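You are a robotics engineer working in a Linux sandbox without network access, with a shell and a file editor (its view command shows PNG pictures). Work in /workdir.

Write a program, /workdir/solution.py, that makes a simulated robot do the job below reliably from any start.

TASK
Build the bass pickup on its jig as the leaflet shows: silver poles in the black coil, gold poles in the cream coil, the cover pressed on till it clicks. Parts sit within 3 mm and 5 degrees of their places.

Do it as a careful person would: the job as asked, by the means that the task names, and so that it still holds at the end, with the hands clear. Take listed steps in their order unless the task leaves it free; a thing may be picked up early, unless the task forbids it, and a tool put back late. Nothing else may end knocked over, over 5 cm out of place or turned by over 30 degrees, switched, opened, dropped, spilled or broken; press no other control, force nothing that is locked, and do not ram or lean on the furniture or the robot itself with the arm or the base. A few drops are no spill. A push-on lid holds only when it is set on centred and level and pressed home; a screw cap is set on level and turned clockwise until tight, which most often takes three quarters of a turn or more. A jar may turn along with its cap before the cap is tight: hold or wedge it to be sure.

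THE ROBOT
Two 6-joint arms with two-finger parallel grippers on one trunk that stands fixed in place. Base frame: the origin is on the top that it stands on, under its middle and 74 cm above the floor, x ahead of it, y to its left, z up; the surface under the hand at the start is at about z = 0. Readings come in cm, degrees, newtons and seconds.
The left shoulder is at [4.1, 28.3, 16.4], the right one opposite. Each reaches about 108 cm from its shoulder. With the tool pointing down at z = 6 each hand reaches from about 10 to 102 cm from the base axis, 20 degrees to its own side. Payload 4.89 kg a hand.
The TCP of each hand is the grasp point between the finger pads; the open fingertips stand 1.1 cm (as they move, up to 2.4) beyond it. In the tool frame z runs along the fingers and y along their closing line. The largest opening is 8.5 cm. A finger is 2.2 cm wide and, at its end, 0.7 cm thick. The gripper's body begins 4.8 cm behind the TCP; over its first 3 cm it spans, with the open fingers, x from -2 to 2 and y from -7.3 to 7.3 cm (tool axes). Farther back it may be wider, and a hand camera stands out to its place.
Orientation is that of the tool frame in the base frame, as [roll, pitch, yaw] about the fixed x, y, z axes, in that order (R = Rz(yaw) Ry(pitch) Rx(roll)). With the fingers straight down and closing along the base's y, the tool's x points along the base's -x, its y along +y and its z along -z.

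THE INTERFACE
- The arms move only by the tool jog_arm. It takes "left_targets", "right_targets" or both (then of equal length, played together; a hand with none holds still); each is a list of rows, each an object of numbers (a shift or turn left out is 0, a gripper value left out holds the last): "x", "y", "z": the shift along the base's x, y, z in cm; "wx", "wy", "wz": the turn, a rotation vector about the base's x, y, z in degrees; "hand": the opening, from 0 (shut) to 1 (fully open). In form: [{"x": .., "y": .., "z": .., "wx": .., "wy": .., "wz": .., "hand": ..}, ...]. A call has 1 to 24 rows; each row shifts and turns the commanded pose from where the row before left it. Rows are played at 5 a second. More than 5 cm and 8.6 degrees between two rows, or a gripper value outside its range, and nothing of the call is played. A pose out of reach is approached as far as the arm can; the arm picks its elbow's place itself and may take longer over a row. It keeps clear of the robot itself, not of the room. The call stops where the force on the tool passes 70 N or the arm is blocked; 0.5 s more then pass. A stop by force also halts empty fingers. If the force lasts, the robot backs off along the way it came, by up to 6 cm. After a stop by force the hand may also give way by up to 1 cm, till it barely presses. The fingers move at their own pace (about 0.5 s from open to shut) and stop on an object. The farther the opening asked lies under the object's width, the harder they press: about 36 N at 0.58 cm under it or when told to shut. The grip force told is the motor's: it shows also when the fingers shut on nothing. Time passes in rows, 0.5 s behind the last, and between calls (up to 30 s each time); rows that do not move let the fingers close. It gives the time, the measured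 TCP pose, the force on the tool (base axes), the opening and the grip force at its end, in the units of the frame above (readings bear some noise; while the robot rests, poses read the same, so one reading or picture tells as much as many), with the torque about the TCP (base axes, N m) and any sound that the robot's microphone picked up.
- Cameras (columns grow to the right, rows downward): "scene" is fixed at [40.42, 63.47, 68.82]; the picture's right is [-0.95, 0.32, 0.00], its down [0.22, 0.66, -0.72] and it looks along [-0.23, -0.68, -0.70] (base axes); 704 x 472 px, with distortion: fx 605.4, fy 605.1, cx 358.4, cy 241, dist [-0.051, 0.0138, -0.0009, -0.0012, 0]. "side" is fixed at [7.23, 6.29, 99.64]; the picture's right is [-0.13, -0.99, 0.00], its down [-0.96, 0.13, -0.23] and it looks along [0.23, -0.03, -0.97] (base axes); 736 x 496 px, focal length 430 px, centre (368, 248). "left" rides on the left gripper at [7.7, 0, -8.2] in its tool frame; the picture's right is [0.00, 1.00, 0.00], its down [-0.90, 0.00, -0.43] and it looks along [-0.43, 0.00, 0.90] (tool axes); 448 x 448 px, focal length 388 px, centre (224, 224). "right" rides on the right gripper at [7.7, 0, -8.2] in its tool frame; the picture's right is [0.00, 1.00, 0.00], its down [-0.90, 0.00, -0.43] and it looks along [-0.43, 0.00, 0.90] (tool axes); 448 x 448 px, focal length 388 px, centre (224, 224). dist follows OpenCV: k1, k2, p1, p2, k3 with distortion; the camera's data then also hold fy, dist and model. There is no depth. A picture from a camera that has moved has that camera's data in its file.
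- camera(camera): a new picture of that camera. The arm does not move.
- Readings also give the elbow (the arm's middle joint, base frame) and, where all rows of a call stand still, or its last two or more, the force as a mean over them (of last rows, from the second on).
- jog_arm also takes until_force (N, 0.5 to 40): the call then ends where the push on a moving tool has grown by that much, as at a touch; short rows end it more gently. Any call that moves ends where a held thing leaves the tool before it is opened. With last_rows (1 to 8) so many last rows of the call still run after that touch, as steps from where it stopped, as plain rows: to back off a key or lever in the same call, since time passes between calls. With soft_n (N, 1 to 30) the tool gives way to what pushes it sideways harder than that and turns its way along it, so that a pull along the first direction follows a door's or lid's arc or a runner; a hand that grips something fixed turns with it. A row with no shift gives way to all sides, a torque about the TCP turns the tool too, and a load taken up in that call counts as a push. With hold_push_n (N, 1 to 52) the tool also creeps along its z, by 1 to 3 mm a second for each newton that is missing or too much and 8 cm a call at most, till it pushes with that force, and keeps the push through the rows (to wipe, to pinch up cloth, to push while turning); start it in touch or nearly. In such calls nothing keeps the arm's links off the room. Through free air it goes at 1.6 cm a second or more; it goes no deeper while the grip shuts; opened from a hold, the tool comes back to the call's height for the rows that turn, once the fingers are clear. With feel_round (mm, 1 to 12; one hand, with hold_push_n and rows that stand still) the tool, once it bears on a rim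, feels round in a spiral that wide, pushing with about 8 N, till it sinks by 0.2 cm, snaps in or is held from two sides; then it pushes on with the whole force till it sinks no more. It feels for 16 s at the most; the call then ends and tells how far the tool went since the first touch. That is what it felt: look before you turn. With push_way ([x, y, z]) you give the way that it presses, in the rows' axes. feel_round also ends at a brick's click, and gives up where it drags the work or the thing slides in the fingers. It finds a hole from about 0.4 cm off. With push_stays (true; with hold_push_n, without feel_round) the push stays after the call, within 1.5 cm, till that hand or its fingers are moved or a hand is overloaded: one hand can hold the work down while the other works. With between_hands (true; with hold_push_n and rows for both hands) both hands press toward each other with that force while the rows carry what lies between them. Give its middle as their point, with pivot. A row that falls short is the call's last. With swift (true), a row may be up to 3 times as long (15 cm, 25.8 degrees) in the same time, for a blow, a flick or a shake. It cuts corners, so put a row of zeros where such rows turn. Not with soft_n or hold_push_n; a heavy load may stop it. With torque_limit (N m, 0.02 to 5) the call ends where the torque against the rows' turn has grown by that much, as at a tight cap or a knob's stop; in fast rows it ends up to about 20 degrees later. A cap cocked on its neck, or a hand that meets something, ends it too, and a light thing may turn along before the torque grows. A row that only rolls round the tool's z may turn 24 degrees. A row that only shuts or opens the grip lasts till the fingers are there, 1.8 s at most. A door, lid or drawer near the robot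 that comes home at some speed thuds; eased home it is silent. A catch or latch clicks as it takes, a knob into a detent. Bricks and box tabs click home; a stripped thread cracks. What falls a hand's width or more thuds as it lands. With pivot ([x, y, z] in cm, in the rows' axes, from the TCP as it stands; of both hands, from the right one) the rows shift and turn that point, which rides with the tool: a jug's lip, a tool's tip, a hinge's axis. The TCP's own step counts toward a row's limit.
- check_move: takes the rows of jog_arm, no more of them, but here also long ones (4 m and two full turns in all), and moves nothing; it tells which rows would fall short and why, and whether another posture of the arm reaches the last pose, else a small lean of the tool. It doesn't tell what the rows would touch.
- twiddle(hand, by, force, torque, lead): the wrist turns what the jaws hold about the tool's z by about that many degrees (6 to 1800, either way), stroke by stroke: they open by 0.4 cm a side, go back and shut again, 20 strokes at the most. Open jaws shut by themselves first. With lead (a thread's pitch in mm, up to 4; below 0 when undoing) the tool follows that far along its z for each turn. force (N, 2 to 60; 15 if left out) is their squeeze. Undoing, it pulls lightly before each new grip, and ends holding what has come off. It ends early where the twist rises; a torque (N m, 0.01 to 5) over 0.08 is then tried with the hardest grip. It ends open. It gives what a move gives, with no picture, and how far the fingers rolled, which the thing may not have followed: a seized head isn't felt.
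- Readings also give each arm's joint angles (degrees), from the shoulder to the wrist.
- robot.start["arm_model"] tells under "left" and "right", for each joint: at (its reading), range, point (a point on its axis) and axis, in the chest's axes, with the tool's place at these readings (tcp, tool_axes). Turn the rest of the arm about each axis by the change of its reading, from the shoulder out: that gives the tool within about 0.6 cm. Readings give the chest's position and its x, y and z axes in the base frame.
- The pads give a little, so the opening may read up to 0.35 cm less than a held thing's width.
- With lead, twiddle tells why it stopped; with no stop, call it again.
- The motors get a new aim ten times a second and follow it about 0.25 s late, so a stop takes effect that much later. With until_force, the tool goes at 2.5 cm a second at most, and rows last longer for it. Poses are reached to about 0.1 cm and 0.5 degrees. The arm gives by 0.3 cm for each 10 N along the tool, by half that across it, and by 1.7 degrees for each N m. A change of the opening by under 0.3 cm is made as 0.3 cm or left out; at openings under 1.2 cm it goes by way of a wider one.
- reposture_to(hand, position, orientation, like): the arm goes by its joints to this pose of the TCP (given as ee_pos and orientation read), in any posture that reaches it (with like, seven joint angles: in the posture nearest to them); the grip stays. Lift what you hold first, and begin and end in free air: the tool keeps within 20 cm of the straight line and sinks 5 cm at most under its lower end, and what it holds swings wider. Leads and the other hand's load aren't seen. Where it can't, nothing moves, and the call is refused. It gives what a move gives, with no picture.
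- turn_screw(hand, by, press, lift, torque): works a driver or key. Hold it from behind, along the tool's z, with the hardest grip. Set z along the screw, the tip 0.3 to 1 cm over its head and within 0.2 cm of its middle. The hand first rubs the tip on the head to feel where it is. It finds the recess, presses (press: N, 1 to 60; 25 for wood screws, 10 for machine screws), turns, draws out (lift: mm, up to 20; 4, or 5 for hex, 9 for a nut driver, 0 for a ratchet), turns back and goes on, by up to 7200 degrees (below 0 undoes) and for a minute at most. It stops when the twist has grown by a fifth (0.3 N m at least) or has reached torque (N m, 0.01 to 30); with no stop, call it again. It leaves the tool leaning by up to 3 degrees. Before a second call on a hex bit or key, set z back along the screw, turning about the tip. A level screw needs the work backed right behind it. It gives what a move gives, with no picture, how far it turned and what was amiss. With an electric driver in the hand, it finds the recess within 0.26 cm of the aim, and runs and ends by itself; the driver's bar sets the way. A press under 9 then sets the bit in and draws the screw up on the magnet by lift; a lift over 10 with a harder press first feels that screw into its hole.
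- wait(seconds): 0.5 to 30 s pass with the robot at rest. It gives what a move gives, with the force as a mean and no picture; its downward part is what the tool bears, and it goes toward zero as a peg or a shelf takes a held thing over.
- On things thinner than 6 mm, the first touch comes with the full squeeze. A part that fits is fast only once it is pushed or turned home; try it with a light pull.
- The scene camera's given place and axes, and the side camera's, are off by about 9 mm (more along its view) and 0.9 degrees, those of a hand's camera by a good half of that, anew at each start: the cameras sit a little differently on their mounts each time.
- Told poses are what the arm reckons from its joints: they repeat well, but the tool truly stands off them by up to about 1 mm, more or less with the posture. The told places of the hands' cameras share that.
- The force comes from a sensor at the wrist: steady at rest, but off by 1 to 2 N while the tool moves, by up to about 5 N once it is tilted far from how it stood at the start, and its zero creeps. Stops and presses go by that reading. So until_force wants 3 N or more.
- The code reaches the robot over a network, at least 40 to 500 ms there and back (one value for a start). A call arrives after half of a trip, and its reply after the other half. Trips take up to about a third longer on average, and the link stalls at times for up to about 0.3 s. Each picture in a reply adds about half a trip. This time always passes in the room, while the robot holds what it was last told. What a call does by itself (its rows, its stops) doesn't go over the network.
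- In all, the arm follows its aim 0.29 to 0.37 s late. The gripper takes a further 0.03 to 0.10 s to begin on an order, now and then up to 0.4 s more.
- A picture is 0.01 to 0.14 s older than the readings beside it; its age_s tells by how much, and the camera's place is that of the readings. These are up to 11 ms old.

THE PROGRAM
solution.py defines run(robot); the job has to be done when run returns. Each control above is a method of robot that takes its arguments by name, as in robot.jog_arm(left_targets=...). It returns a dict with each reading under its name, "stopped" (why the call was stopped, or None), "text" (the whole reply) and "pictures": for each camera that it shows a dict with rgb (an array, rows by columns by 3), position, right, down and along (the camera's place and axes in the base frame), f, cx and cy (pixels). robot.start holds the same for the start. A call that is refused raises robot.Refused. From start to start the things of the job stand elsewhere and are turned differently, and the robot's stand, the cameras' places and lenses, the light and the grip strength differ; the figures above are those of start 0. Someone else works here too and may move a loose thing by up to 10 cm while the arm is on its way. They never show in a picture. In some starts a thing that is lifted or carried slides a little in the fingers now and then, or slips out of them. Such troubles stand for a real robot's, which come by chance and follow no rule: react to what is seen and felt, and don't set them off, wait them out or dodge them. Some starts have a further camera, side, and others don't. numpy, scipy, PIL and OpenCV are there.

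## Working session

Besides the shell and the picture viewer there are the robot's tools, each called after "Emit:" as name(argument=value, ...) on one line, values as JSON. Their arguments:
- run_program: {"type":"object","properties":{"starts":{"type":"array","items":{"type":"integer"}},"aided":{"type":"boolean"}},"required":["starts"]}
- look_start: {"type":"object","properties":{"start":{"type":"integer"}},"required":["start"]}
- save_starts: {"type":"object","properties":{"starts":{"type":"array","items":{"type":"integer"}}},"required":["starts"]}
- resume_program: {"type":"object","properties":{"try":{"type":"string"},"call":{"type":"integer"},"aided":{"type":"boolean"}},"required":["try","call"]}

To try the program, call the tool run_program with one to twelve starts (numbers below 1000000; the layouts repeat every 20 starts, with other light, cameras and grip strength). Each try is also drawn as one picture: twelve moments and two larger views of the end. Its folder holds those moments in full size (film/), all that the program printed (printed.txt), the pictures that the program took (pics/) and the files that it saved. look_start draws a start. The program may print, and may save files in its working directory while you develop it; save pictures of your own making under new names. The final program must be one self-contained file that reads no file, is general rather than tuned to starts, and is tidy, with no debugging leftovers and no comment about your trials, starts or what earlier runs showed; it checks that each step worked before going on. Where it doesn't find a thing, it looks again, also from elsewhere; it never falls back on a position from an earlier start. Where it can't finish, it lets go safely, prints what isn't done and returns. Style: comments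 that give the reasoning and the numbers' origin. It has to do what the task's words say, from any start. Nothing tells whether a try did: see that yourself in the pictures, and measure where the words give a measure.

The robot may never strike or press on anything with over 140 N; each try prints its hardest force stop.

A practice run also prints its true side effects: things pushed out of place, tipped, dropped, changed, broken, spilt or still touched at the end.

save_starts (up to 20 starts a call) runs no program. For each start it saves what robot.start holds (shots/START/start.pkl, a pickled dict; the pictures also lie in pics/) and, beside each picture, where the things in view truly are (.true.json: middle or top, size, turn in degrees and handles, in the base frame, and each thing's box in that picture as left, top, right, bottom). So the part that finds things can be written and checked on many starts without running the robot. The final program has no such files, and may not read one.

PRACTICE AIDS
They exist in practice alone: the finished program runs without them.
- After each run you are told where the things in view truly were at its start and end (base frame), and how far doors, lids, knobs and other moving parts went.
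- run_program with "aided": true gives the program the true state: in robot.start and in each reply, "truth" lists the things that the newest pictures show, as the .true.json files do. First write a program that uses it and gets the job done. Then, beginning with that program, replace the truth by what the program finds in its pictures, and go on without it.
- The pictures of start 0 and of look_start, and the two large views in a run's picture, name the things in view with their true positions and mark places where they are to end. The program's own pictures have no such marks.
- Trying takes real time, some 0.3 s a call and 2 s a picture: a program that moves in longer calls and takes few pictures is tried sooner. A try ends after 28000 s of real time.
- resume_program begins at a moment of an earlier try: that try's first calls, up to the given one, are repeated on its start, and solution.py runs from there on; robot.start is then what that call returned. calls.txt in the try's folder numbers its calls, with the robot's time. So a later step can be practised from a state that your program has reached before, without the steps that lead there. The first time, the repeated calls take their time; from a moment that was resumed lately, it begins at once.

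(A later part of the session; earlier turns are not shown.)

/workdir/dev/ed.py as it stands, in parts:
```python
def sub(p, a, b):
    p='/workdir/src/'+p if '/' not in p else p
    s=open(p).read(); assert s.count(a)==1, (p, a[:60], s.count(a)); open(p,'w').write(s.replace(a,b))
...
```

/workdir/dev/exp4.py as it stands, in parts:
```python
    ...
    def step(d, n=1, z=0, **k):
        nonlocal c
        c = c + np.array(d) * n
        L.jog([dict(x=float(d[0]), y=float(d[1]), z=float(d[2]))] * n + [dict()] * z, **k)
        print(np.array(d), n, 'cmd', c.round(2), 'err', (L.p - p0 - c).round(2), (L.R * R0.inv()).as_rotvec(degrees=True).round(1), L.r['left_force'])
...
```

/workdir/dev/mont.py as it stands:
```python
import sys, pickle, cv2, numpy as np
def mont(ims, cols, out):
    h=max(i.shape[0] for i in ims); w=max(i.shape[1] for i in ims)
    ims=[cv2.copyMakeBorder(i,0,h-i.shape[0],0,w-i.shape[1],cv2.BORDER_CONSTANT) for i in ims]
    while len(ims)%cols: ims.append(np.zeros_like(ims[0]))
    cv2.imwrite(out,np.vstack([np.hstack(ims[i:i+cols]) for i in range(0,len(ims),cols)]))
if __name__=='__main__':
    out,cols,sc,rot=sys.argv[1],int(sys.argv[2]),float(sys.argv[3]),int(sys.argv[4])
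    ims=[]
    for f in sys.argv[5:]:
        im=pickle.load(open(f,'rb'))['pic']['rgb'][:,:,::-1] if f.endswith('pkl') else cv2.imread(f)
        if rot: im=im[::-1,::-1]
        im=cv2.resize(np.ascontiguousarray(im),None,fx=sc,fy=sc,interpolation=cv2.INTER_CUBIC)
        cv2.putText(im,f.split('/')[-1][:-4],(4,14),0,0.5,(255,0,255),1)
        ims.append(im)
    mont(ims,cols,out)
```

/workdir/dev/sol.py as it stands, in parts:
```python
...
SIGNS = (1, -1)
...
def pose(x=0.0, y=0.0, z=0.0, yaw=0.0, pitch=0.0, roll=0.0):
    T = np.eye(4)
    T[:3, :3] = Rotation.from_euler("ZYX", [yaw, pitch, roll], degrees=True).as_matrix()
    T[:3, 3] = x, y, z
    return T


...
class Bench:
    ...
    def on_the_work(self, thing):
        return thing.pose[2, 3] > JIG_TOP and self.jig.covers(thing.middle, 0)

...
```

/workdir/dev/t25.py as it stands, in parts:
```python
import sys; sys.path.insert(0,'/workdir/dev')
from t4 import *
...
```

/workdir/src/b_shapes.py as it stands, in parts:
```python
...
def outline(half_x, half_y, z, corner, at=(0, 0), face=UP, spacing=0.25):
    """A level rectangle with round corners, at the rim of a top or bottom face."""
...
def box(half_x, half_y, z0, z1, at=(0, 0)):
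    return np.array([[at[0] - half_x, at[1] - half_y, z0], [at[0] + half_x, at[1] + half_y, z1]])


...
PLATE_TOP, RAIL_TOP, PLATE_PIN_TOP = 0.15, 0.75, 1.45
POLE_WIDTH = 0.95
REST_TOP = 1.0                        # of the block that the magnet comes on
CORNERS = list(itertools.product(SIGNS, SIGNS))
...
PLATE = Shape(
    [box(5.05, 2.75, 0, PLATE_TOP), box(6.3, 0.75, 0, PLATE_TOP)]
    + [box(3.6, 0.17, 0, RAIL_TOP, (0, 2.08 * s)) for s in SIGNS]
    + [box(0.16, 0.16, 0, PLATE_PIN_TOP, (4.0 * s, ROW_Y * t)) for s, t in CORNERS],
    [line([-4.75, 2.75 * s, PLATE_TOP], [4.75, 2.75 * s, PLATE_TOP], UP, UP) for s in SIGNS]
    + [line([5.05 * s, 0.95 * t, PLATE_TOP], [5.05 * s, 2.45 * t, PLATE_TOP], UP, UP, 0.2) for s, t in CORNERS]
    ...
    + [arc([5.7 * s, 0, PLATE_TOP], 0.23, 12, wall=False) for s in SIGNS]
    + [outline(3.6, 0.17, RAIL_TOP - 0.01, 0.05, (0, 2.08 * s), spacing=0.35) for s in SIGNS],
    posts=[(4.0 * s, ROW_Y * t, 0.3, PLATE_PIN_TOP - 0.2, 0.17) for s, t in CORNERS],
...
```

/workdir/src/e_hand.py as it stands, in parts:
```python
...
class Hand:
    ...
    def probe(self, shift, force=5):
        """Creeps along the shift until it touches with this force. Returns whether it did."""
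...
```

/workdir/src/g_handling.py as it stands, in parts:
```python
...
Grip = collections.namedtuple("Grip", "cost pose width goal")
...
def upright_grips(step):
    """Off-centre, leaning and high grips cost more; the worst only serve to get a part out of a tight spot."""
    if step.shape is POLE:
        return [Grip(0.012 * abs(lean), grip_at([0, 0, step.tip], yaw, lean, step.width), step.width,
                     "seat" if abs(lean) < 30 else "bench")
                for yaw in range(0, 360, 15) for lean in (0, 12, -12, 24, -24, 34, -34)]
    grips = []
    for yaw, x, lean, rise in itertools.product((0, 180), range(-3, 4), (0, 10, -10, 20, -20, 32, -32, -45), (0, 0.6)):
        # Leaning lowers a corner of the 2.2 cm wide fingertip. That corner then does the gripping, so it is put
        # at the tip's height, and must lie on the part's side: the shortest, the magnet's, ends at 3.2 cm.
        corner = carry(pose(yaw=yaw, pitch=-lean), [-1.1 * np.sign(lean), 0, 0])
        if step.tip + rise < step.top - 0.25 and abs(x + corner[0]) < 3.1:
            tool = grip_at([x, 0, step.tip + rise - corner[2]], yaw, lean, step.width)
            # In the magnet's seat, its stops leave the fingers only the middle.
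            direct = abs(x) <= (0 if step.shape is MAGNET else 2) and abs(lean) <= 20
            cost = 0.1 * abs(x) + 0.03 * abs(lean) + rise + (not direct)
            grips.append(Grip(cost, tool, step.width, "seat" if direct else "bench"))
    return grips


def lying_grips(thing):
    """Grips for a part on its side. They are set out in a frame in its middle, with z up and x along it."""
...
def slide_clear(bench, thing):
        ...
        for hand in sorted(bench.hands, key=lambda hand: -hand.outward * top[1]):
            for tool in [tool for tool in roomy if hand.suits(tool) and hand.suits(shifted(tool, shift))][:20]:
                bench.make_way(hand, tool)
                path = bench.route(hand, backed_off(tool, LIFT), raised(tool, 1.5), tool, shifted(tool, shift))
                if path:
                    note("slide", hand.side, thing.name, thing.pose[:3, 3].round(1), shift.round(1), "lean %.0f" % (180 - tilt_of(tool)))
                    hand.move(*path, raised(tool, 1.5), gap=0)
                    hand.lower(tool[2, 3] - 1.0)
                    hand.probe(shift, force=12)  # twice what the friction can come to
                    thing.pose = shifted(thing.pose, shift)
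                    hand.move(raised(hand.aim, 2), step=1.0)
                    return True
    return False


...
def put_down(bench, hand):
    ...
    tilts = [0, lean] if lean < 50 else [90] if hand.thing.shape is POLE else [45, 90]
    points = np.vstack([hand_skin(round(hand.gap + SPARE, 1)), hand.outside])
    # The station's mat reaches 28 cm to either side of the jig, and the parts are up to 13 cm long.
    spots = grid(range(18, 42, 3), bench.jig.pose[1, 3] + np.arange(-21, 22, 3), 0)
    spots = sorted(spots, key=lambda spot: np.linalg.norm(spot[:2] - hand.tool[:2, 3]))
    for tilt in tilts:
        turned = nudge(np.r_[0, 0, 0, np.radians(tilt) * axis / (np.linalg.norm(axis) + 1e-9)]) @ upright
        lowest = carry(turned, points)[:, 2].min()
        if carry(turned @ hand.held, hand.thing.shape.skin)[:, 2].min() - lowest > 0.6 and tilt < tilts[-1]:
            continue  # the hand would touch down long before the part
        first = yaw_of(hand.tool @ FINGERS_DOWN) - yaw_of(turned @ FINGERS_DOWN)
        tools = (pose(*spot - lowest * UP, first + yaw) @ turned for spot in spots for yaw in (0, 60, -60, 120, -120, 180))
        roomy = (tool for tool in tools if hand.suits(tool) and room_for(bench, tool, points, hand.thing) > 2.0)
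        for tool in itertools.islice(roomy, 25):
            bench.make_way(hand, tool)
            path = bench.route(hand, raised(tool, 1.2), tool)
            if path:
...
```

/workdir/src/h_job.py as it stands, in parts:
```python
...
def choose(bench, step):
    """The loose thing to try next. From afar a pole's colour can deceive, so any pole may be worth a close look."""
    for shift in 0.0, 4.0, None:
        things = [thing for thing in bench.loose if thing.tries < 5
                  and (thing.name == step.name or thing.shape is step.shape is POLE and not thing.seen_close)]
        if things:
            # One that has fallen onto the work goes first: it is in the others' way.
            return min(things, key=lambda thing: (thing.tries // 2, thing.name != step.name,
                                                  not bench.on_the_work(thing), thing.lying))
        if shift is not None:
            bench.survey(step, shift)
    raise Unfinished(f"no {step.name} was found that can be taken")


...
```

```bash
cd /workdir; sed -n '/===== magnet/,$p' runs/024_start1/notes.txt | cut -c1-210 | head -50; echo; sed -n '/===== plate/,$p' runs/024_start13/notes.txt | cut -c1-210 | head -40
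```

```text
#27 ===== magnet
#27 plan left magnet [19.5 15.2  1. ] tilt 0 cost -0.12 lean 0 1.2 seat 1.2
#28 close magnet magnet 0.97 [0.01 -0.01 0.00 | 0.0 0.0 0.1] [0.47 0.48 0.53]
#29 close magnet magnet 0.84 [-0.04 -0.01 0.00 | 0.0 0.0 -0.4] [0.31 0.31 0.35]
#29 gap 1.22 1.2
#29 DROP magnet [23.   9.5  9.1]
#29 SETBACK the magnet was dropped on purpose
#32 askew magnet 0.98 [24.   9.3  0.6] 90
#32 stock [('silver pole', [29.9, 10.6, 0.0], 0, 0.92), ('magnet', [24.0, 9.3, 0.6], 90, 0.98)]
#32 plan left magnet [24.   9.3  0.6] tilt 90 cost -0.62 lean 1 1.2 bench 0.6
#33 close magnet magnet 0.97 [-0.05 -0.00 0.00 | 0.1 0.1 0.1] [0.33 0.33 0.37]
#33 gap 0.61 0.6
#33 put down magnet 90 89.99999999999999 [24.  10.3  2.8]
#36 askew magnet 0.98 [24.   9.9  0.6] 90
#36 stock [('silver pole', [29.9, 10.6, 0.0], 0, 0.88), ('magnet', [24.0, 9.9, 0.6], 90, 0.98)]
#36 plan left magnet [24.   9.9  0.6] tilt 90 cost -0.63 lean 1 1.2 bench 0.6
#37 close magnet magnet 0.97 [-0.01 0.01 -0.00 | 0.1 0.1 0.2] [0.33 0.32 0.35]
#37 gap 0.61 0.6
#37 put down magnet 90 89.99999999999999 [24.  10.3  2.8]
#40 askew magnet 0.99 [24.1  9.9  0.6] 90
#40 stock [('silver pole', [29.9, 10.6, 0.0], 0, 0.84), ('magnet', [24.1, 9.9, 0.6], 90, 0.99)]
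#40 plan left magnet [24.1  9.9  0.6] tilt 90 cost -0.63 lean 0 1.2 bench 0.6
#41 close magnet magnet 0.97 [-0.00 0.01 0.00 | -0.3 -0.0 0.2] [0.32 0.32 0.35]
#41 gap 0.61 0.6
#41 put down magnet 90 89.99999999999999 [24.  10.3  2.9]
#44 askew magnet 0.99 [24.1  9.9  0.6] 89
#44 stock [('silver pole', [29.9, 10.6, 0.0], 0, 0.84), ('magnet', [24.1, 9.9, 0.6], 89, 0.99)]
#44 plan left magnet [24.1  9.9  0.6] tilt 89 cost -0.63 lean 1 1.2 bench 0.6
#45 close magnet magnet 1.0 [0.01 -0.00 0.01 | -0.1 -0.0 -0.0] [0.29 0.29 0.31]
#45 gap 0.61 0.6
#45 put down magnet 90 89.99999999999999 [24.  10.3  2.8]
#48 askew magnet 0.98 [24.1  9.9  0.6] 89
#48 stock [('silver pole', [29.9, 10.6, 0.0], 0, 0.88), ('magnet', [24.1, 9.9, 0.6], 89, 0.98)]
#48 plan left magnet [24.1  9.9  0.6] tilt 89 cost -0.63 lean 1 1.2 bench 0.6
#49 close magnet magnet 0.99 [0.01 -0.01 0.01 | 0.0 -0.0 0.1] [0.34 0.34 0.38]
#49 gap 0.61 0.6
#49 put down magnet 90 89.99999999999999 [24.  10.3  2.9]
#52 askew magnet 0.99 [24.1  9.9  0.6] 89
#52 stock [('silver pole', [29.9, 10.6, 0.0], 0, 0.86), ('magnet', [24.1, 9.9, 0.6], 89, 0.99)]
#52 plan left magnet [24.1  9.9  0.6] tilt 89 cost -0.63 lean 1 1.2 bench 0.6
#53 close magnet magnet 0.99 [-0.00 0.01 0.01 | 0.0 0.0 -0.1] [0.33 0.33 0.36]
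#53 gap 0.61 0.6
#53 put down magnet 90 89.99999999999999 [24.  10.3  2.9]
#56 askew magnet 0.99 [24.1  9.8  0.6] 90
#56 stock [('silver pole', [29.9, 10.6, 0.0], 0, 0.91), ('magnet', [24.1, 9.8, 0.6], 90, 0.99)]
#56 plan left magnet [24.1  9.8  0.6] tilt 90 cost -0.63 lean 0 1.2 bench 0.6
#57 close magnet magnet 1.0 [-0.00 0.00 0.01 | -0.2 0.1 0.0] [0.33 0.32 0.36]
#57 gap 0.61 0.6
#57 put down magnet 90 89.99999999999999 [24.  10.3  2.9]
#60 askew magnet 0.99 [24.  10.   0.6] 89

#19 ===== plate
#19 plan left plate [42.4  8.3  1.4] tilt 1 cost -0.59 lean 1 1.2 seat 4.5
#20 close plate plate 0.99 [0.02 -0.02 -0.06 | 0.7 0.1 0.1] [1.66 1.45 0.65]
#21 close plate plate 0.98 [-0.00 -0.00 0.01 | 0.1 0.0 0.0] [1.58 1.36 0.58]
#21 gap 4.52 4.5
#21 DROP plate [34.   4.7  9. ]
#21 SETBACK the plate was dropped on purpose
#24 askew plate 0.95 [36.3  5.5  0.6] 9
#24 stock [('plate', [36.3, 5.5, 0.6], 9, 0.95), ('cream coil', [40.9, 5.2, 0.0], 0, 1.0), ('gold pole', [22.7, 15.6, 0.0], 0, 0.86), ('silver pole', [39.9, -2.5, 0.0], 0, 0.77), ('gold pole', [43.3, -5.8, 0.0]
#24 plan left plate [36.3  5.5  0.6] tilt 9 cost 0.31 lean 9 0.5 seat 4.5
#25 close plate plate 1.0 [-0.00 0.00 0.01 | -0.1 0.3 -0.1] [1.41 1.2  0.49]
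#26 close plate plate 0.97 [0.01 -0.00 -0.01 | 0.1 0.0 -0.0] [1.35 1.13 0.46]
#26 gap 0.0 4.5
#26 SETBACK the fingers missed the plate
#29 askew plate 0.99 [37.2  5.4  0. ] 0
#29 stock [('plate', [37.2, 5.4, 0.0], 0, 0.99), ('cream coil', [41.2, 5.2, 0.0], 0, 1.0), ('magnet', [33.3, 17.1, 1.0], 0, 0.97), ('silver pole', [39.9, -2.5, 0.0], 0, 0.8), ('gold pole', [43.4, -5.8, 0.0], 0,
#29 no plan plate [37.2  5.4  0. ] [0, 0]
#29 slide left plate [37.2  5.4  0. ] [0. 3. 0.] lean 0
#32 askew plate 0.98 [37.3  6.6  0.1] 0
#32 stock [('plate', [37.3, 6.6, 0.1], 0, 0.98), ('cream coil', [41.2, 5.1, 0.0], 0, 1.0), ('magnet', [33.3, 17.2, 1.0], 0, 0.99), ('silver pole', [40.0, -2.5, 0.0], 0, 0.87)]
#32 no plan plate [37.3  6.6  0.1] [0, 0]
#32 slide left plate [37.3  6.6  0.1] [0. 3. 0.] lean 0
#35 askew plate 0.98 [37.3  7.1  0.1] 0
#35 stock [('plate', [37.3, 7.1, 0.1], 0, 0.98), ('cream coil', [41.2, 5.2, 0.0], 0, 1.0), ('magnet', [33.3, 17.1, 1.0], 0, 0.96)]
#35 no plan plate [37.3  7.1  0.1] [0, 0]
#35 no plan plate [37.3  7.1  0.1] [0, 0]
#35 no plan plate [37.3  7.1  0.1] [0, 0]
#45 askew plate 0.98 [37.3  7.1  0.2] 1
#45 stock [('plate', [37.3, 7.1, 0.2], 1, 0.98), ('cover', [36.3, -16.2, 0.0], 0, 0.94), ('cream coil', [41.2, 5.2, 0.0], 0, 0.98), ('black coil', [38.5, 28.9, 0.0], 0, 0.95), ('magnet', [33.3, 17.1, 1.0], 0, 0
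#55 askew plate 0.99 [37.3  7.1  0.2] 0
#55 stock [('plate', [37.3, 7.1, 0.2], 0, 0.99), ('cover', [36.3, -16.2, 0.0], 0, 0.97), ('cream coil', [41.2, 5.1, 0.0], 0, 0.99), ('black coil', [38.5, 28.9, 0.0], 0, 0.97), ('magnet', [33.3, 17.1, 1.0], 0, 0
```

```bash
cd /workdir && grep "^#29 \|^#32 \|^#26 " runs/024_start13/moves.txt | cut -c1-230; python3 dev/show.py 024_start13 view/a.png 4 1 25 26 29 32; sed -n '/===== black/,/===== cream/p' runs/024_start4/notes.txt | cut -c1-200 | head -32; sed -n '/===== magnet/,/===== cream/p' runs/024_start11/notes.txt | grep -v "stock\|jig\|base" | cut -c1-160 | head -50;  grep -B3 -A3 "silver pole isn" runs/024_start11/notes.txt | cut -c1-260
```

```text
#26 t163.8 l 1 {} at [36.72  5.57  3.05] yaw -99 tw -68/-68 off [ 0.01  0.02 -0.04] [ 0.1 -0.1 -0.1] gap 0.0 F [ 0.3 -0.1  0.3] None []
#26 t164.9 l 1 {} at [36.72  5.57  3.05] yaw -99 tw -68/-68 off [ 0.01  0.02 -0.04] [ 0.1 -0.1 -0.1] gap 0.59 F [ 0.3 -0.1  0. ] None []
#26 t166.8 l 6 {} at [37.45  5.57  7.53] yaw -99 tw -68/-68 off [ 0.02  0.01 -0.  ] [ 0.1 -0.1 -0.1] gap 0.59 F [ 0.2 -0.1 -0.5] None []
#26 t168.3 l 1 {} at [37.44  5.57  7.52] yaw -99 tw -68/-68 off [ 0.01  0.01 -0.01] [ 0.1 -0.1 -0.1] gap 8.51 F [-0.1 -0.1 -0.6] None []
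#26 t175.4 l 28 {} at [36.14  4.41 19.57] yaw 80 tw 109/110 off [ 0.02 -0.01  0.01] [-0.2 -0.2  0. ] gap 8.51 F [ 0.2 -0.5  0.7] None []
#29 t200.6 l 20 {} at [37.21  5.33  4.17] yaw 0 tw 33/33 off [ 0.02 -0.04  0.01] [-0.2  0.2  0. ] gap 0.0 F [ 0.3 -0.1  0.5] None []
#29 t203.4 l 14 {'until_force': 5} at [37.22  5.32  2.61] yaw 0 tw 33/33 off [ 0.03 -0.05  0.95] [-0.2  0.2  0. ] gap 0.0 F [0.3 0.3 1.1] stopped in row 11 (left hand): the force on the tool changed by as much as was asked; the co
#29 t204.7 l 2 {} at [37.22  5.32  2.59] yaw 0 tw 33/33 off [ 0.03 -0.05  0.28] [-0.2  0.1  0. ] gap 0.0 F [-1.8  1.6  8.2] None []
#29 t207.4 l 16 {'until_force': 12} at [37.2   7.06  2.59] yaw -0 tw 31/31 off [ 0.01 -1.31  0.28] [-0.4  0.1 -0.1] gap 0.0 F [0.1 0.5 0.3] stopped in row 11 (left hand): the force on the tool changed by as much as was asked; the 
#29 t208.8 l 3 {} at [37.22  7.    4.61] yaw -0 tw 31/31 off [ 0.03 -0.06  0.3 ] [-0.4  0.  -0.1] gap 0.0 F [ 0.4 -0.2  0.1] None []
#29 t209.9 l 1 {} at [37.22  7.    4.6 ] yaw -0 tw 31/31 off [ 0.    0.   -0.01] [-0.  0. -0.] gap 0.59 F [ 0.1 -0.2  0. ] None []
#29 t211.8 l 6 {} at [37.2   6.99  9.12] yaw -0 tw 31/31 off [-0.02 -0.04  0.01] [-0.  0. -0.] gap 0.59 F [0.2 0.  0.1] None []
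#29 t213.1 l 1 {} at [37.2   6.99  9.11] yaw -0 tw 31/31 off [-0.02 -0.04  0.  ] [-0.  0. -0.] gap 8.51 F [ 0.   0.1 -0.1] None []
#29 t216.4 l 13 {} at [37.    7.23 19.58] yaw 80 tw 105/106 off [0.02 0.   0.01] [-0.3  0.1 -0. ] gap 8.51 F [-0.2 -0.2 -0.2] None []
#32 t243.7 l 20 {} at [37.29  6.58  4.15] yaw -0 tw 32/32 off [-0.03 -0.01 -0.04] [-0.1  0.3 -0.3] gap 0.0 F [0.3 0.  0.2] None []
#32 t246.5 l 14 {'until_force': 5} at [37.36  6.54  2.62] yaw -0 tw 32/32 off [ 0.04 -0.05  0.93] [-0.1  0.2 -0.3] gap 0.0 F [0.  0.3 1. ] stopped in row 11 (left hand): the force on the tool changed by as much as was asked; the c
#32 t247.6 l 2 {} at [37.35  6.54  2.6 ] yaw -0 tw 32/32 off [ 0.03 -0.05  0.28] [-0.1  0.2 -0.3] gap 0.0 F [-1.8  1.5  8.7] None []
#32 t249.3 l 16 {'until_force': 12} at [37.25  7.21  2.63] yaw -0 tw 31/31 off [-0.07 -2.38  0.31] [-0.4  0.1 -0.3] gap 0.0 F [0.6 0.9 0.5] stopped in row 6 (left hand): the force on the tool changed by as much as was asked; the c
#32 t250.6 l 3 {} at [37.33  7.16  4.57] yaw -0 tw 31/31 off [ 0.01 -0.05  0.25] [-0.4 -0.  -0.3] gap 0.0 F [ 0.1  0.2 -0.2] None []
#32 t252.1 l 1 {} at [37.33  7.16  4.56] yaw -0 tw 31/31 off [ 0.    0.   -0.01] [-0. -0. -0.] gap 0.59 F [ 0.   0.4 -0.5] None []
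#32 t254.0 l 6 {} at [37.35  7.15  9.11] yaw -0 tw 31/31 off [ 0.02 -0.04  0.04] [-0. -0. -0.] gap 0.59 F [ 0.3  0.4 -0.2] None []
#32 t255.5 l 1 {} at [37.35  7.15  9.1 ] yaw -0 tw 31/31 off [ 0.02 -0.04  0.03] [-0. -0. -0.] gap 8.51 F [ 0.2  0.4 -0.4] None []
#32 t258.8 l 13 {} at [37.1   8.45 19.56] yaw 80 tw 104/104 off [-0.01  0.   -0.01] [ 0.1  0.1 -0. ] gap 8.51 F [ 0.1 -0.3  0.3] None []
#32 ===== black coil
#32 plan left black coil [36.7 13.9  0. ] tilt 0 cost -0.63 lean 0 1.2 seat 2.3
#33 close black coil black coil 0.94 [-0.01 0.01 0.00 | 0.0 0.0 0.2] [0.35 0.36 0.39]
#34 close black coil black coil 0.97 [-0.00 0.01 0.00 | -0.0 0.0 -0.2] [0.38 0.39 0.41]
#34 gap 2.29 2.3
#34 DROP black coil [29.5 -0.1  8.6]
#34 SETBACK the black coil was dropped on purpose
#35 jig 0.86 [-0.04 0.04 0.00 | 0.0 0.0 -0.0]
#35 base 0.84 [0.01 -0.01 -0.00 | 0.0 0.0 0.0]
#36 seated? black coil False 0.38 [0.11 0.48 0.21] [-0.47 0.07 0.04 | -0.8 2.2 -0.3]
#39 askew black coil 0.95 [30.1  2.   3.6] 25
#39 stock [('cream coil', [17.3, 6.5, 0.0], 0, 0.97), ('gold pole', [16.7, 0.7, 0.0], 0, 0.96), ('black coil', [30.1, 2.0, 3.6], 25, 0.95)]
#39 plan left black coil [30.1  2.   3.6] tilt 25 cost 0.05 lean 25 1.2 seat 2.3
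#40 close black coil black coil 0.98 [0.00 0.01 -0.02 | -0.0 -0.0 0.0] [0.37 0.39 0.41]
#41 close black coil black coil 0.99 [-0.01 0.03 -0.02 | 0.3 0.1 -0.0] [0.39 0.4  0.42]
#41 gap 2.68 2.3
#41 SETBACK the fingers missed the black coil
#44 askew black coil 0.97 [30.2  2.   3.6] 25
#44 stock [('black coil', [30.2, 2.0, 3.6], 25, 0.97)]
#44 plan right black coil [30.2  2.   3.6] tilt 25 cost 0.09 lean 25 1.2 seat 2.3
#45 close black coil black coil 1.0 [0.00 0.02 -0.04 | -0.2 0.3 0.1] [0.25 0.26 0.28]
#46 close black coil black coil 0.93 [0.01 0.02 -0.01 | 0.2 -0.1 -0.1] [0.21 0.21 0.23]
#46 gap 2.72 2.3
#46 SETBACK the fingers missed the black coil
#49 askew black coil 0.96 [30.1  2.2  3.4] 21
#49 stock [('black coil', [30.1, 2.2, 3.4], 21, 0.96)]
#49 plan left black coil [30.1  2.2  3.4] tilt 21 cost 0.09 lean 25 1.2 seat 2.3
#50 close black coil black coil 0.99 [-0.03 -0.09 0.13 | -2.7 0.4 0.1] [0.42 0.44 0.45]
#51 close black coil black coil 0.99 [0.01 0.01 -0.03 | -0.6 0.1 0.0] [0.47 0.47 0.48]
#51 gap 2.29 2.3
#52 held 0.91 [-0.02 0.01 0.00 | -0.2 0.1 0.1]
#52 jig 0.97 [0.02 -0.01 -0.00 | 0.0 -0.0 0.0]
#27 ===== magnet
#27 plan left magnet [32.2 13.4  1. ] tilt 0 cost -0.13 lean 0 1.2 seat 1.2
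#28 close magnet magnet 0.97 [0.01 0.07 -0.00 | -0.0 -0.0 -0.0] [0.52 0.52 0.54]
#29 close magnet magnet 0.95 [0.01 0.01 -0.00 | -0.0 0.0 -0.1] [0.43 0.42 0.44]
#29 gap 1.19 1.2
#29 DROP magnet [31.1  6.7  9.1]
#29 SETBACK the magnet was dropped on purpose
#32 askew magnet 0.99 [31.3  9.3  0.7] 12
#32 plan left magnet [31.3  9.3  0.7] tilt 12 cost -0.51 lean 12 1.2 seat 1.2
#33 close magnet magnet 1.0 [-0.01 0.00 -0.03 | 0.4 0.7 0.1] [0.45 0.44 0.47]
#34 close magnet magnet 0.9 [-0.00 0.01 0.03 | 0.3 -0.5 0.1] [0.33 0.32 0.33]
#34 gap 1.19 1.2
#34 DROP magnet [30.4  2.3  8.8]
#34 SETBACK the magnet was dropped on purpose
#37 askew magnet 0.95 [30.9  6.6  1.4] 25
#37 plan left magnet [30.9  6.6  1.4] tilt 25 cost -0.61 lean 25 1.2 seat 1.2
#38 close magnet magnet 0.93 [-0.02 0.01 0.00 | 0.9 0.0 -0.1] [0.6  0.61 0.66]
#39 close magnet magnet 0.93 [0.01 0.01 -0.00 | 0.7 -0.3 0.1] [0.53 0.53 0.57]
#39 gap 1.19 1.2
#39 DROP magnet [30.4  4.4  9.2]
#39 SETBACK the magnet was dropped on purpose
#42 plan left magnet [29.9  7.3  0. ] tilt 0 cost 1.13 lean 0 1.2 bench 1.2
#43 close magnet magnet 1.0 [0.00 -0.00 0.00 | 0.0 0.0 -0.1] [0.36 0.35 0.37]
#43 SETBACK the fingers touched something beside the magnet
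#46 plan left magnet [30.   7.3  0. ] tilt 0 cost 1.19 lean 0 1.2 bench 1.2
#47 close magnet magnet 1.0 [0.02 0.02 -0.00 | -0.0 0.0 0.0] [0.41 0.41 0.44]
#48 close magnet magnet 0.92 [0.01 -0.03 -0.00 | -0.0 -0.0 0.1] [0.38 0.38 0.4 ]
#48 gap 1.19 1.2
#48 put down magnet 0 0.0 [18.9  1.9  2.5]
#51 plan right magnet [21.  4.  0.] tilt 0 cost -0.57 lean 0 1.2 seat 1.2
#52 close magnet magnet 0.89 [-0.03 0.05 -0.00 | -0.0 0.0 0.1] [0.34 0.34 0.37]
#53 close magnet None 0.71 [0.09 -0.03 0.00 | 0.0 -0.0 0.6] [0.15 0.15 0.16]
#53 gap 1.19 1.2
#53 DROP magnet [20.8  4.   8.6]
#53 SETBACK the magnet was dropped on purpose
#56 askew magnet 0.85 [20.9  4.   0. ] 1
#56 plan right magnet [20.9  4.   0. ] tilt 1 cost -0.57 lean 1 1.2 seat 1.2
#57 close magnet magnet 0.92 [0.02 -0.00 0.00 | -0.4 0.1 0.0] [0.36 0.36 0.39]
#58 close magnet None 0.05 [-0.02 -0.01 0.06 | -0.6 -0.9 -0.2] [0.22 0.37 0.25]
#58 SETBACK the magnet isn't where it was
#61 plan left magnet [14.6  7.4  0. ] tilt 0 cost -0.59 lean 0 1.2 seat 1.2
#62 close magnet magnet 1.0 [0.02 -0.05 0.00 | 0.0 -0.0 0.2] [0.46 0.46 0.48]
#63 close magnet magnet 0.89 [-0.03 0.03 0.00 | 0.0 0.0 0.2] [0.26 0.26 0.27]
#63 gap 1.19 1.2
#64 held 0.78 [-0.00 0.01 0.00 | 0.1 0.1 -0.1]
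#64 error [0.01 0.02 0.98 | -0.0 -0.1 0.1]
#64 set -0.02 let go 0.0 [-0.5  0.9  7.6]
#66 seated? magnet magnet 0.98 [0.06 0.05 0.08] [-0.05 -0.05 -0.03 | -3.2 0.3 0.3]
#66 ===== black coil
#66 plan left black coil [43.1 25.4  0. ] tilt 0 cost -0.25 lean 0 1.2 seat 2.3
#80 ===== silver pole
#80 plan left silver pole [44.9 26.6  0. ] tilt 0 cost -0.76 lean 0 1.2 seat 0.95
#81 close silver pole None 0.31 [0.03 -0.06 0.00 | 0.0 0.0 0.0] [0.92 0.79 0.58]
#81 SETBACK the silver pole isn't where it was
#84 stock []
#84 plan left silver pole [-5.3  9.2  0. ] tilt 0 cost -0.65 lean 0 1.2 seat 0.95
#85 close silver pole silver pole 0.52 [-0.24 0.14 0.00 | 0.0 0.0 0.0] [0.66 0.6  0.52]
#85 SETBACK the silver pole isn't where it was
#86 plan left silver pole [-5.3  9.2  0. ] tilt 0 cost -0.64 lean 0 1.2 seat 0.95
#87 close silver pole None 0.3 [-0.43 0.15 0.00 | 0.0 0.0 -0.0] [0.8  0.69 0.51]
#87 SETBACK the silver pole isn't where it was
#88 plan right silver pole [43.  -2.4  0. ] tilt 0 cost -0.61 lean 0 1.2 seat 0.95
#89 close silver pole silver pole 0.83 [-0.18 -0.00 0.00 | -0.0 0.0 -0.0] [0.95 0.91 0.87]
#90 close silver pole silver pole 0.97 [0.16 0.02 0.00 | -0.0 0.0 0.0] [0.95 0.88 0.81]
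```

View /workdir/view/a.png

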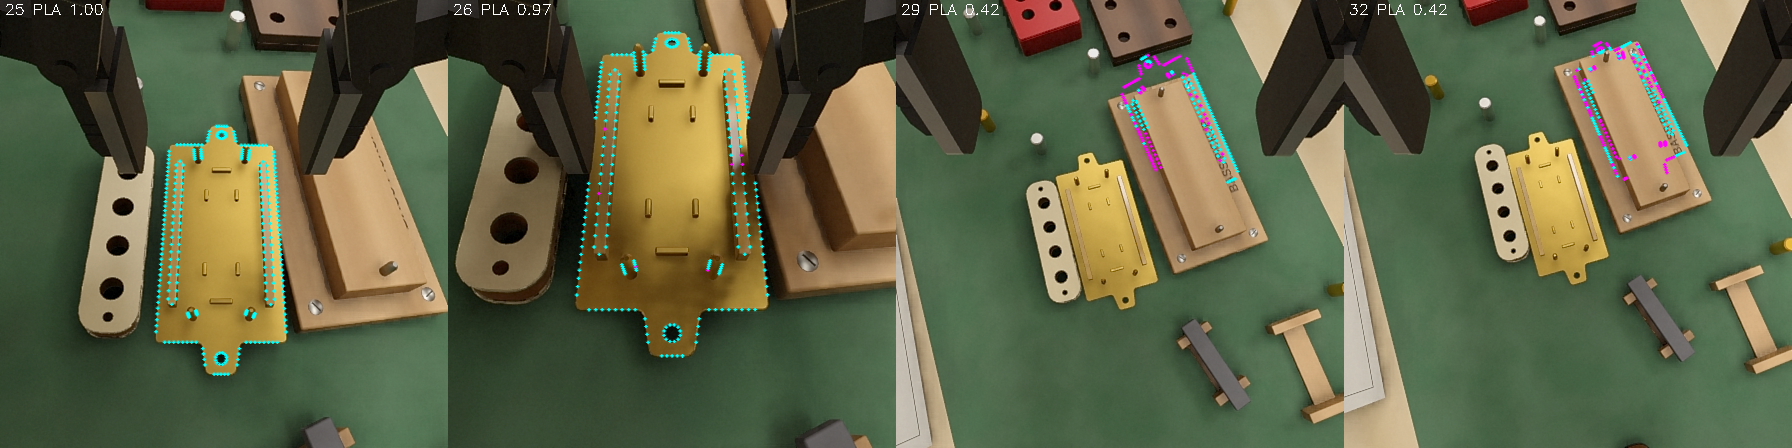

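```bash
cd /workdir && cat > /tmp/e.py <<'E'
import sys; sys.path.insert(0,'/workdir/dev')
from ed import sub
sub('g_handling.py','- lowest > 0.6 and','- lowest > 0.8 and')
sub('g_handling.py','''"seat" if direct else "bench"))
    return grips
''','''"seat" if direct else "bench"))
            if step.shape is PLATE and x == 0:  # where it lies against something, by the one rail that is free
                grips += [Grip(cost + 2, pose(y=RAIL_Y * s) @ tool, RAIL_WIDTH, "bench") for s in SIGNS]
    return grips
''')
sub('g_handling.py','hand.probe(shift, force=12)  # twice what the friction can come to','hand.probe(shift, force=25)  # well over the friction of a part that is pressed with 8 N')
sub('b_shapes.py','''POLE_WIDTH = 0.95
''','''RAIL_Y, RAIL_WIDTH = 2.08, 0.34       # the plate's two rails, which bear the coils
POLE_WIDTH = 0.95
''')
sub('b_shapes.py','box(3.6, 0.17, 0, RAIL_TOP, (0, 2.08 * s))','box(3.6, RAIL_WIDTH / 2, 0, RAIL_TOP, (0, RAIL_Y * s))')
sub('b_shapes.py','outline(3.6, 0.17, RAIL_TOP - 0.01, 0.05, (0, 2.08 * s), spacing=0.35)','outline(3.6, RAIL_WIDTH / 2, RAIL_TOP - 0.01, 0.05, (0, RAIL_Y * s), spacing=0.35)')
sub('h_job.py','not bench.on_the_work(thing), thing.lying))','not bench.on_the_work(thing), thing.lying, -thing.quality))')
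E
python3 /tmp/e.py; cat > dev/rail.py <<'E'

# the first grip of the plate is by one rail
_up = upright_grips
_first = [True]
def upright_grips(step):
    grips = _up(step)
    if step.shape is PLATE and _first[0]:
        _first[0] = False
        return [g for g in grips if g.width < 1]
    return grips
E
echo 'DROPS={"plate":0.6,"magnet":0.6,"coil":0.4,"cover":0.7}; MOST_DROPS=4; SEED=1; NEAREST=0; FETCH=()' > dev/cfg.py; bash dev/build.sh dev/debug.py dev/cfg.py dev/drops.py dev/rail.py
```

```text
(no output)
```

Emit:
run_program(starts=[1,13,5,7,10,12])

```text
start 1: the program ran to its end; ended at 878 s after 549 calls; force stops 0; side effects: none; picture: runs/025_start1/film.png
truly, at the start (base frame, cm): base plate middle [20.4, 25.6, 0.8], turned -88.0 degrees; bar magnet middle [19.6, 15.2, 1.3], turned -126.0 degrees; black coil middle [44.7, 22.0, 0.7], turned -110.0 degrees; silver pole piece middle [19.7, 9.1, 1.1], turned -145.0 degrees; silver pole piece middle [29.9, 10.6, 1.1], turned 167.0 degrees; silver pole piece middle [21.7, -5.9, 1.1], turned 32.0 degrees; silver pole piece middle [37.1, -1.0, 1.1], turned -46.0 degrees; cream coil middle [43.9, -9.7, 0.7], turned -146.0 degrees; gold pole piece middle [36.1, -8.4, 1.1], turned 45.0 degrees; gold pole piece middle [20.7, -25.2, 1.1], turned -122.0 degrees; gold pole piece middle [42.1, -3.1, 1.1], turned -5.0 degrees; gold pole piece middle [39.3, 9.3, 1.1], turned -104.0 degrees; bass cover middle [13.2, -7.2, 1.1], turned -33.0 degrees; leaflet middle [61.1, 0.5, 13.3], turned -90.0 degrees; switch tip middle [39.3, 36.5, 1.6], turned -90.0 degrees; knurled nut middle [35.3, 36.5, 1.8], turned -90.0 degrees
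truly, at the end (base frame, cm): base plate middle [29.8, -2.0, 3.2], turned 90.0 degrees; bar magnet middle [29.8, -2.0, 2.9], turned -90.0 degrees; black coil middle [28.6, -2.0, 3.9], turned 90.0 degrees; silver pole piece middle [28.6, -1.0, 3.7], turned 163.0 degrees; silver pole piece middle [28.6, -4.8, 3.7], turned 109.0 degrees; silver pole piece middle [28.6, -2.9, 3.7], turned 78.0 degrees; silver pole piece middle [28.6, 0.9, 3.7], turned 15.0 degrees; cream coil middle [31.0, -2.0, 3.9], turned -90.0 degrees; gold pole piece middle [31.0, -1.0, 3.7], turned 118.0 degrees; gold pole piece middle [31.0, -2.9, 3.7], turned -47.0 degrees; gold pole piece middle [31.0, -4.8, 3.7], turned 52.0 degrees; gold pole piece middle [31.0, 0.9, 3.7], turned -164.0 degrees; bass cover middle [20.1, -3.6, 1.1], turned -92.0 degrees; control knob middle [47.8, 45.3, 1.0], turned -90.0 degrees; switch tip middle [39.3, 36.5, 1.6], turned -90.0 degrees; knurled nut middle [35.3, 36.5, 1.8], turned -90.0 degrees
Setback: the magnet was dropped on purpose.
Setback: the black coil was dropped on purpose.
Setback: the cover was dropped on purpose.
Stopped: no cover was found that can be taken. Not done: cover.
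pictures 116 cpu 163

start 13: the program ran to its end; ended at 700 s after 469 calls; force stops 0; side effects: none; picture: runs/025_start13/film.png
truly, at the start (base frame, cm): base plate middle [42.4, 8.3, 2.1], turned -115.0 degrees; bar magnet middle [33.3, 17.1, 1.3], turned -76.0 degrees; black coil middle [38.5, 28.9, 0.7], turned 85.0 degrees; silver pole piece middle [33.5, -8.1, 1.1], turned 167.0 degrees; silver pole piece middle [42.0, -15.0, 1.1], turned -86.0 degrees; silver pole piece middle [48.2, -16.1, 1.1], turned 89.0 degrees; silver pole piece middle [39.9, -2.4, 1.1], turned 132.0 degrees; cream coil middle [40.9, 5.2, 0.7], turned -99.0 degrees; gold pole piece middle [19.9, 1.3, 1.1], turned 138.0 degrees; gold pole piece middle [20.4, -9.8, 1.1], turned -27.0 degrees; gold pole piece middle [22.7, 15.6, 1.1], turned 57.0 degrees; gold pole piece middle [43.3, -5.7, 1.1], turned -48.0 degrees; bass cover middle [36.3, -16.2, 1.1], turned -87.0 degrees; leaflet middle [61.5, -5.8, 13.3], turned -93.0 degrees; switch tip middle [39.3, 41.5, 1.6], turned -90.0 degrees; magnet rest middle [33.3, 17.1, 0.5], turned -76.0 degrees
truly, at the end (base frame, cm): base plate middle [29.8, 3.0, 3.2], turned 90.0 degrees; bar magnet middle [29.8, 3.0, 2.9], turned -89.0 degrees; black coil middle [28.7, 3.0, 3.9], turned -90.0 degrees; silver pole piece middle [28.6, 2.0, 3.7], turned -115.0 degrees; silver pole piece middle [28.7, 3.9, 3.7], turned -15.0 degrees; silver pole piece middle [28.7, 5.8, 3.7], turned 177.0 degrees; silver pole piece middle [28.6, 0.1, 3.7], turned -167.0 degrees; cream coil middle [31.0, 3.0, 3.9], turned -90.0 degrees; gold pole piece middle [31.0, 2.1, 3.7], turned 108.0 degrees; gold pole piece middle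 [31.0, 4.0, 3.7], turned 16.0 degrees; gold pole piece middle [31.0, 5.9, 3.7], turned -16.0 degrees; gold pole piece middle [31.0, 0.2, 3.7], turned 13.0 degrees; bass cover middle [29.8, 3.0, 3.7], turned -90.0 degrees; switch tip middle [39.3, 41.5, 1.6], turned -90.0 degrees; control knob middle [47.8, 50.3, 1.0], turned -90.0 degrees; knurled nut middle [35.3, 41.5, 1.8], turned -90.0 degrees
Setback: the plate was dropped on purpose.
Setback: the plate was dropped on purpose.
The pickup is built and its cover has clicked.
pictures 98 cpu 105

start 5: the program ran to its end; ended at 846 s after 538 calls; force stops 0; side effects: none; picture: runs/025_start5/film.png
truly, at the start (base frame, cm): base plate middle [35.2, 20.0, 0.8], turned -92.0 degrees; bar magnet middle [28.6, 19.7, 1.3], turned -119.0 degrees; black coil middle [8.3, 20.3, 0.7], turned 2.0 degrees; silver pole piece middle [29.7, -23.5, 1.1], turned 126.0 degrees; silver pole piece middle [30.2, -3.0, 1.1], turned -150.0 degrees; silver pole piece middle [12.0, 1.1, 1.1], turned -118.0 degrees; silver pole piece middle [41.5, 1.8, 1.1], turned 140.0 degrees; cream coil middle [36.2, 3.0, 0.7], turned -68.0 degrees; gold pole piece middle [36.4, 11.5, 1.1], turned 99.0 degrees; gold pole piece middle [38.9, -5.3, 1.1], turned -12.0 degrees; gold pole piece middle [32.8, -5.9, 1.1], turned 156.0 degrees; gold pole piece middle [8.0, -5.1, 1.1], turned 147.0 degrees; bass cover middle [38.3, -23.2, 1.1], turned 127.0 degrees; leaflet middle [56.2, -2.9, 13.3], turned -91.0 degrees; magnet rest middle [28.6, 19.7, 0.5], turned -119.0 degrees
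truly, at the end (base frame, cm): base plate middle [24.8, 3.0, 3.2], turned 90.0 degrees; bar magnet middle [24.7, 3.0, 2.9], turned 90.0 degrees; black coil middle [23.5, 3.0, 3.9], turned 90.0 degrees; silver pole piece middle [23.5, 2.0, 3.7], turned -161.0 degrees; silver pole piece middle [23.5, 5.8, 3.7], turned -60.0 degrees; silver pole piece middle [23.5, 0.1, 3.7], turned -175.0 degrees; silver pole piece middle [23.5, 3.9, 3.7], turned 80.0 degrees; cream coil middle [25.9, 3.0, 3.9], turned -90.0 degrees; gold pole piece middle [25.9, 5.9, 3.7], turned 41.0 degrees; gold pole piece middle [25.9, 2.0, 3.7], turned 45.0 degrees; gold pole piece middle [25.9, 4.0, 3.7], turned -139.0 degrees; gold pole piece middle [25.9, 0.2, 3.7], turned 111.0 degrees; bass cover middle [24.8, 3.0, 3.7], turned -89.0 degrees; knurled nut middle [30.3, 41.5, 1.8], turned -90.0 degrees; knurled nut middle [26.3, 41.5, 1.8], turned -90.0 degrees; peg board middle [28.3, 41.5, 1.0], turned -90.0 degrees
Setback: the plate isn't where it was.
Setback: the magnet was dropped on purpose.
Setback: the cream coil was dropped on purpose.
Setback: the cream coil was dropped on purpose.
Setback: the cover was dropped on purpose.
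The pickup is built and its cover has clicked.
pictures 111 cpu 94

start 7: the program ran to its end; ended at 183 s after 84 calls; force stops 0; side effects: bp plate is still touched; picture: runs/025_start7/film.png
truly, at the start (base frame, cm): base plate middle [10.2, 7.2, 0.8], turned -91.0 degrees; bar magnet middle [24.6, 26.7, 1.3], turned -74.0 degrees; black coil middle [35.7, 23.3, 0.7], turned 87.0 degrees; silver pole piece middle [18.2, -26.2, 1.1], turned 30.0 degrees; silver pole piece middle [8.8, -8.2, 1.1], turned 12.0 degrees; silver pole piece middle [3.6, -16.5, 1.1], turned -166.0 degrees; silver pole piece middle [24.6, 18.2, 1.1], turned -35.0 degrees; cream coil middle [32.5, 7.0, 0.7], turned -114.0 degrees; gold pole piece middle [28.9, 17.2, 1.1], turned -158.0 degrees; gold pole piece middle [33.3, 14.5, 1.1], turned -33.0 degrees; gold pole piece middle [8.2, 15.9, 1.1], turned 150.0 degrees; gold pole piece middle [23.5, -23.1, 1.1], turned -13.0 degrees; bass cover middle [31.3, -10.3, 1.1], turned 70.0 degrees; leaflet middle [52.5, 11.0, 13.3], turned -89.0 degrees; pole rack middle [18.3, -9.5, 0.7], turned -90.0 degrees
truly, at the end (base frame, cm): base plate middle [10.2, 7.2, 9.6], turned -90.0 degrees; bar magnet middle [24.6, 26.7, 1.3], turned -74.0 degrees; black coil middle [35.7, 23.3, 0.7], turned 87.0 degrees; silver pole piece middle [18.2, -26.2, 1.1], turned 30.0 degrees; silver pole piece middle [8.8, -8.2, 1.1], turned 12.0 degrees; silver pole piece middle [24.6, 18.2, 1.1], turned -35.0 degrees; cream coil middle [32.5, 7.0, 0.7], turned -114.0 degrees; gold pole piece middle [28.9, 17.2, 1.1], turned -158.0 degrees; gold pole piece middle [33.3, 14.5, 1.1], turned -33.0 degrees; gold pole piece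 middle [8.2, 15.9, 1.1], turned 150.0 degrees; gold pole piece middle [23.5, -23.1, 1.1], turned -13.0 degrees; bass cover middle [31.3, -10.3, 1.1], turned 70.0 degrees; pole rack middle [18.3, -9.5, 0.7], turned -90.0 degrees; plate rest middle [16.8, 24.5, 0.7], turned -90.0 degrees; magnet rest middle [24.6, 26.7, 0.5], turned -74.0 degrees; leaflet middle [52.5, 11.0, 13.3], turned -89.0 degrees
Stopped: there is no room to put the plate down. Not done: plate, magnet, black coil, cream coil, silver pole, gold pole, cover.
The left hand isn't clear: there is no room to put the plate down.
pictures 22 cpu 104

start 10: the program ran to its end; ended at 781 s after 401 calls; force stops 0; side effects: none; picture: runs/025_start10/film.png
truly, at the start (base frame, cm): base plate middle [16.0, 30.1, 1.9], turned 142.0 degrees; bar magnet middle [33.5, 25.3, 1.3], turned -109.0 degrees; black coil middle [22.0, 5.2, 0.7], turned -56.0 degrees; silver pole piece middle [19.2, -1.5, 1.1], turned -66.0 degrees; silver pole piece middle [28.8, 21.6, 1.1], turned -54.0 degrees; silver pole piece middle [39.7, 4.9, 1.1], turned 63.0 degrees; silver pole piece middle [17.0, -10.9, 1.1], turned -136.0 degrees; cream coil middle [43.7, 16.9, 0.7], turned -135.0 degrees; gold pole piece middle [13.4, 8.4, 1.1], turned 74.0 degrees; gold pole piece middle [23.7, -18.9, 1.1], turned -1.0 degrees; gold pole piece middle [13.2, 0.5, 1.1], turned -105.0 degrees; gold pole piece middle [42.3, 8.0, 1.1], turned -169.0 degrees; bass cover middle [43.3, -24.7, 1.1], turned 95.0 degrees; leaflet middle [61.0, 9.1, 13.3], turned -85.0 degrees; magnet rest middle [33.5, 25.3, 0.5], turned -109.0 degrees; leaflet middle [62.7, -75.0, 13.3], turned -90.0 degrees
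truly, at the end (base frame, cm): base plate middle [29.8, 8.0, 3.2], turned 90.0 degrees; bar magnet middle [28.6, 8.6, 3.1], turned 90.0 degrees; black coil middle [22.0, 5.2, 0.7], turned -56.0 degrees; silver pole piece middle [19.2, -1.5, 1.1], turned -66.0 degrees; silver pole piece middle [28.8, 21.6, 1.1], turned -54.0 degrees; silver pole piece middle [39.7, 4.9, 1.1], turned 63.0 degrees; silver pole piece middle [17.0, -10.9, 1.1], turned -136.0 degrees; cream coil middle [43.7, 16.9, 0.7], turned -135.0 degrees; gold pole piece middle [13.4, 8.4, 1.1], turned 74.0 degrees; gold pole piece middle [23.7, -18.9, 1.1], turned -1.0 degrees; gold pole piece middle [13.2, 0.5, 1.1], turned -105.0 degrees; gold pole piece middle [42.3, 8.0, 1.1], turned -169.0 degrees; bass cover middle [43.3, -24.7, 1.1], turned 95.0 degrees; switch tip middle [39.3, 46.5, 1.6], turned -90.0 degrees; knurled nut middle [35.3, 46.5, 1.8], turned -90.0 degrees; control knob middle [47.8, 55.3, 1.0], turned -90.0 degrees
Setback: the magnet was dropped on purpose.
Setback: the magnet was dropped on purpose.
Setback: the fingers missed the magnet.
Setback: the fingers missed the magnet.
Setback: the fingers missed the magnet.
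Setback: the fingers missed the magnet.
Setback: the fingers missed the magnet.
Stopped: no magnet was found that can be taken. Not done: magnet, black coil, cream coil, silver pole, gold pole, cover.
pictures 95 cpu 159

start 12: the program ran to its end; ended at 898 s after 516 calls; force stops 0; side effects: none; picture: runs/025_start12/film.png
truly, at the start (base frame, cm): base plate middle [34.4, 29.1, 1.9], turned -122.0 degrees; bar magnet middle [31.7, 27.0, 1.3], turned -94.0 degrees; black coil middle [22.6, 31.6, 0.7], turned 12.0 degrees; silver pole piece middle [17.8, 23.7, 1.1], turned 12.0 degrees; silver pole piece middle [6.8, 7.6, 1.1], turned -18.0 degrees; silver pole piece middle [13.1, -2.7, 1.1], turned 173.0 degrees; silver pole piece middle [17.0, 1.3, 1.1], turned 100.0 degrees; cream coil middle [34.0, 0.7, 0.7], turned 70.0 degrees; gold pole piece middle [38.4, 18.4, 1.1], turned -55.0 degrees; gold pole piece middle [33.9, -10.4, 1.1], turned -145.0 degrees; gold pole piece middle [37.0, -13.8, 1.1], turned 87.0 degrees; gold pole piece middle [17.1, -1.6, 1.1], turned 46.0 degrees; bass cover middle [0.5, -11.2, 1.1], turned 3.0 degrees; control knob middle [42.8, 55.3, 1.0], turned -90.0 degrees; switch tip middle [34.3, 46.5, 1.6], turned -90.0 degrees; leaflet middle [54.7, 13.9, 13.3], turned -98.0 degrees
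truly, at the end (base frame, cm): base plate middle [24.8, 8.0, 3.2], turned 90.0 degrees; black coil middle [23.6, 8.0, 3.9], turned -90.0 degrees; silver pole piece middle [23.6, 10.8, 3.7], turned -68.0 degrees; silver pole piece middle [23.6, 8.9, 3.7], turned -38.0 degrees; silver pole piece middle [23.6, 7.0, 3.7], turned -133.0 degrees; silver pole piece middle [23.6, 5.1, 3.7], turned 74.0 degrees; cream coil middle [26.0, 8.0, 3.9], turned 90.0 degrees; gold pole piece middle [26.0, 7.0, 3.7], turned -130.0 degrees; gold pole piece middle [26.0, 5.1, 3.7], turned -81.0 degrees; gold pole piece middle [26.0, 10.8, 3.7], turned 146.0 degrees; gold pole piece middle [26.0, 8.9, 3.7], turned 76.0 degrees; bass cover middle [24.8, 8.0, 3.7], turned 91.0 degrees; switch tip middle [34.3, 46.5, 1.6], turned -90.0 degrees; control knob middle [42.8, 55.3, 1.0], turned -90.0 degrees; knurled nut middle [30.3, 46.5, 1.8], turned -90.0 degrees; peg board middle [28.3, 46.5, 1.0], turned -90.0 degrees
Setback: the magnet was dropped on purpose.
Setback: the magnet was dropped on purpose.
Setback: the cover was dropped on purpose.
Setback: the cover was dropped on purpose.
The pickup is built and its cover has clicked.
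pictures 106 cpu 101
```

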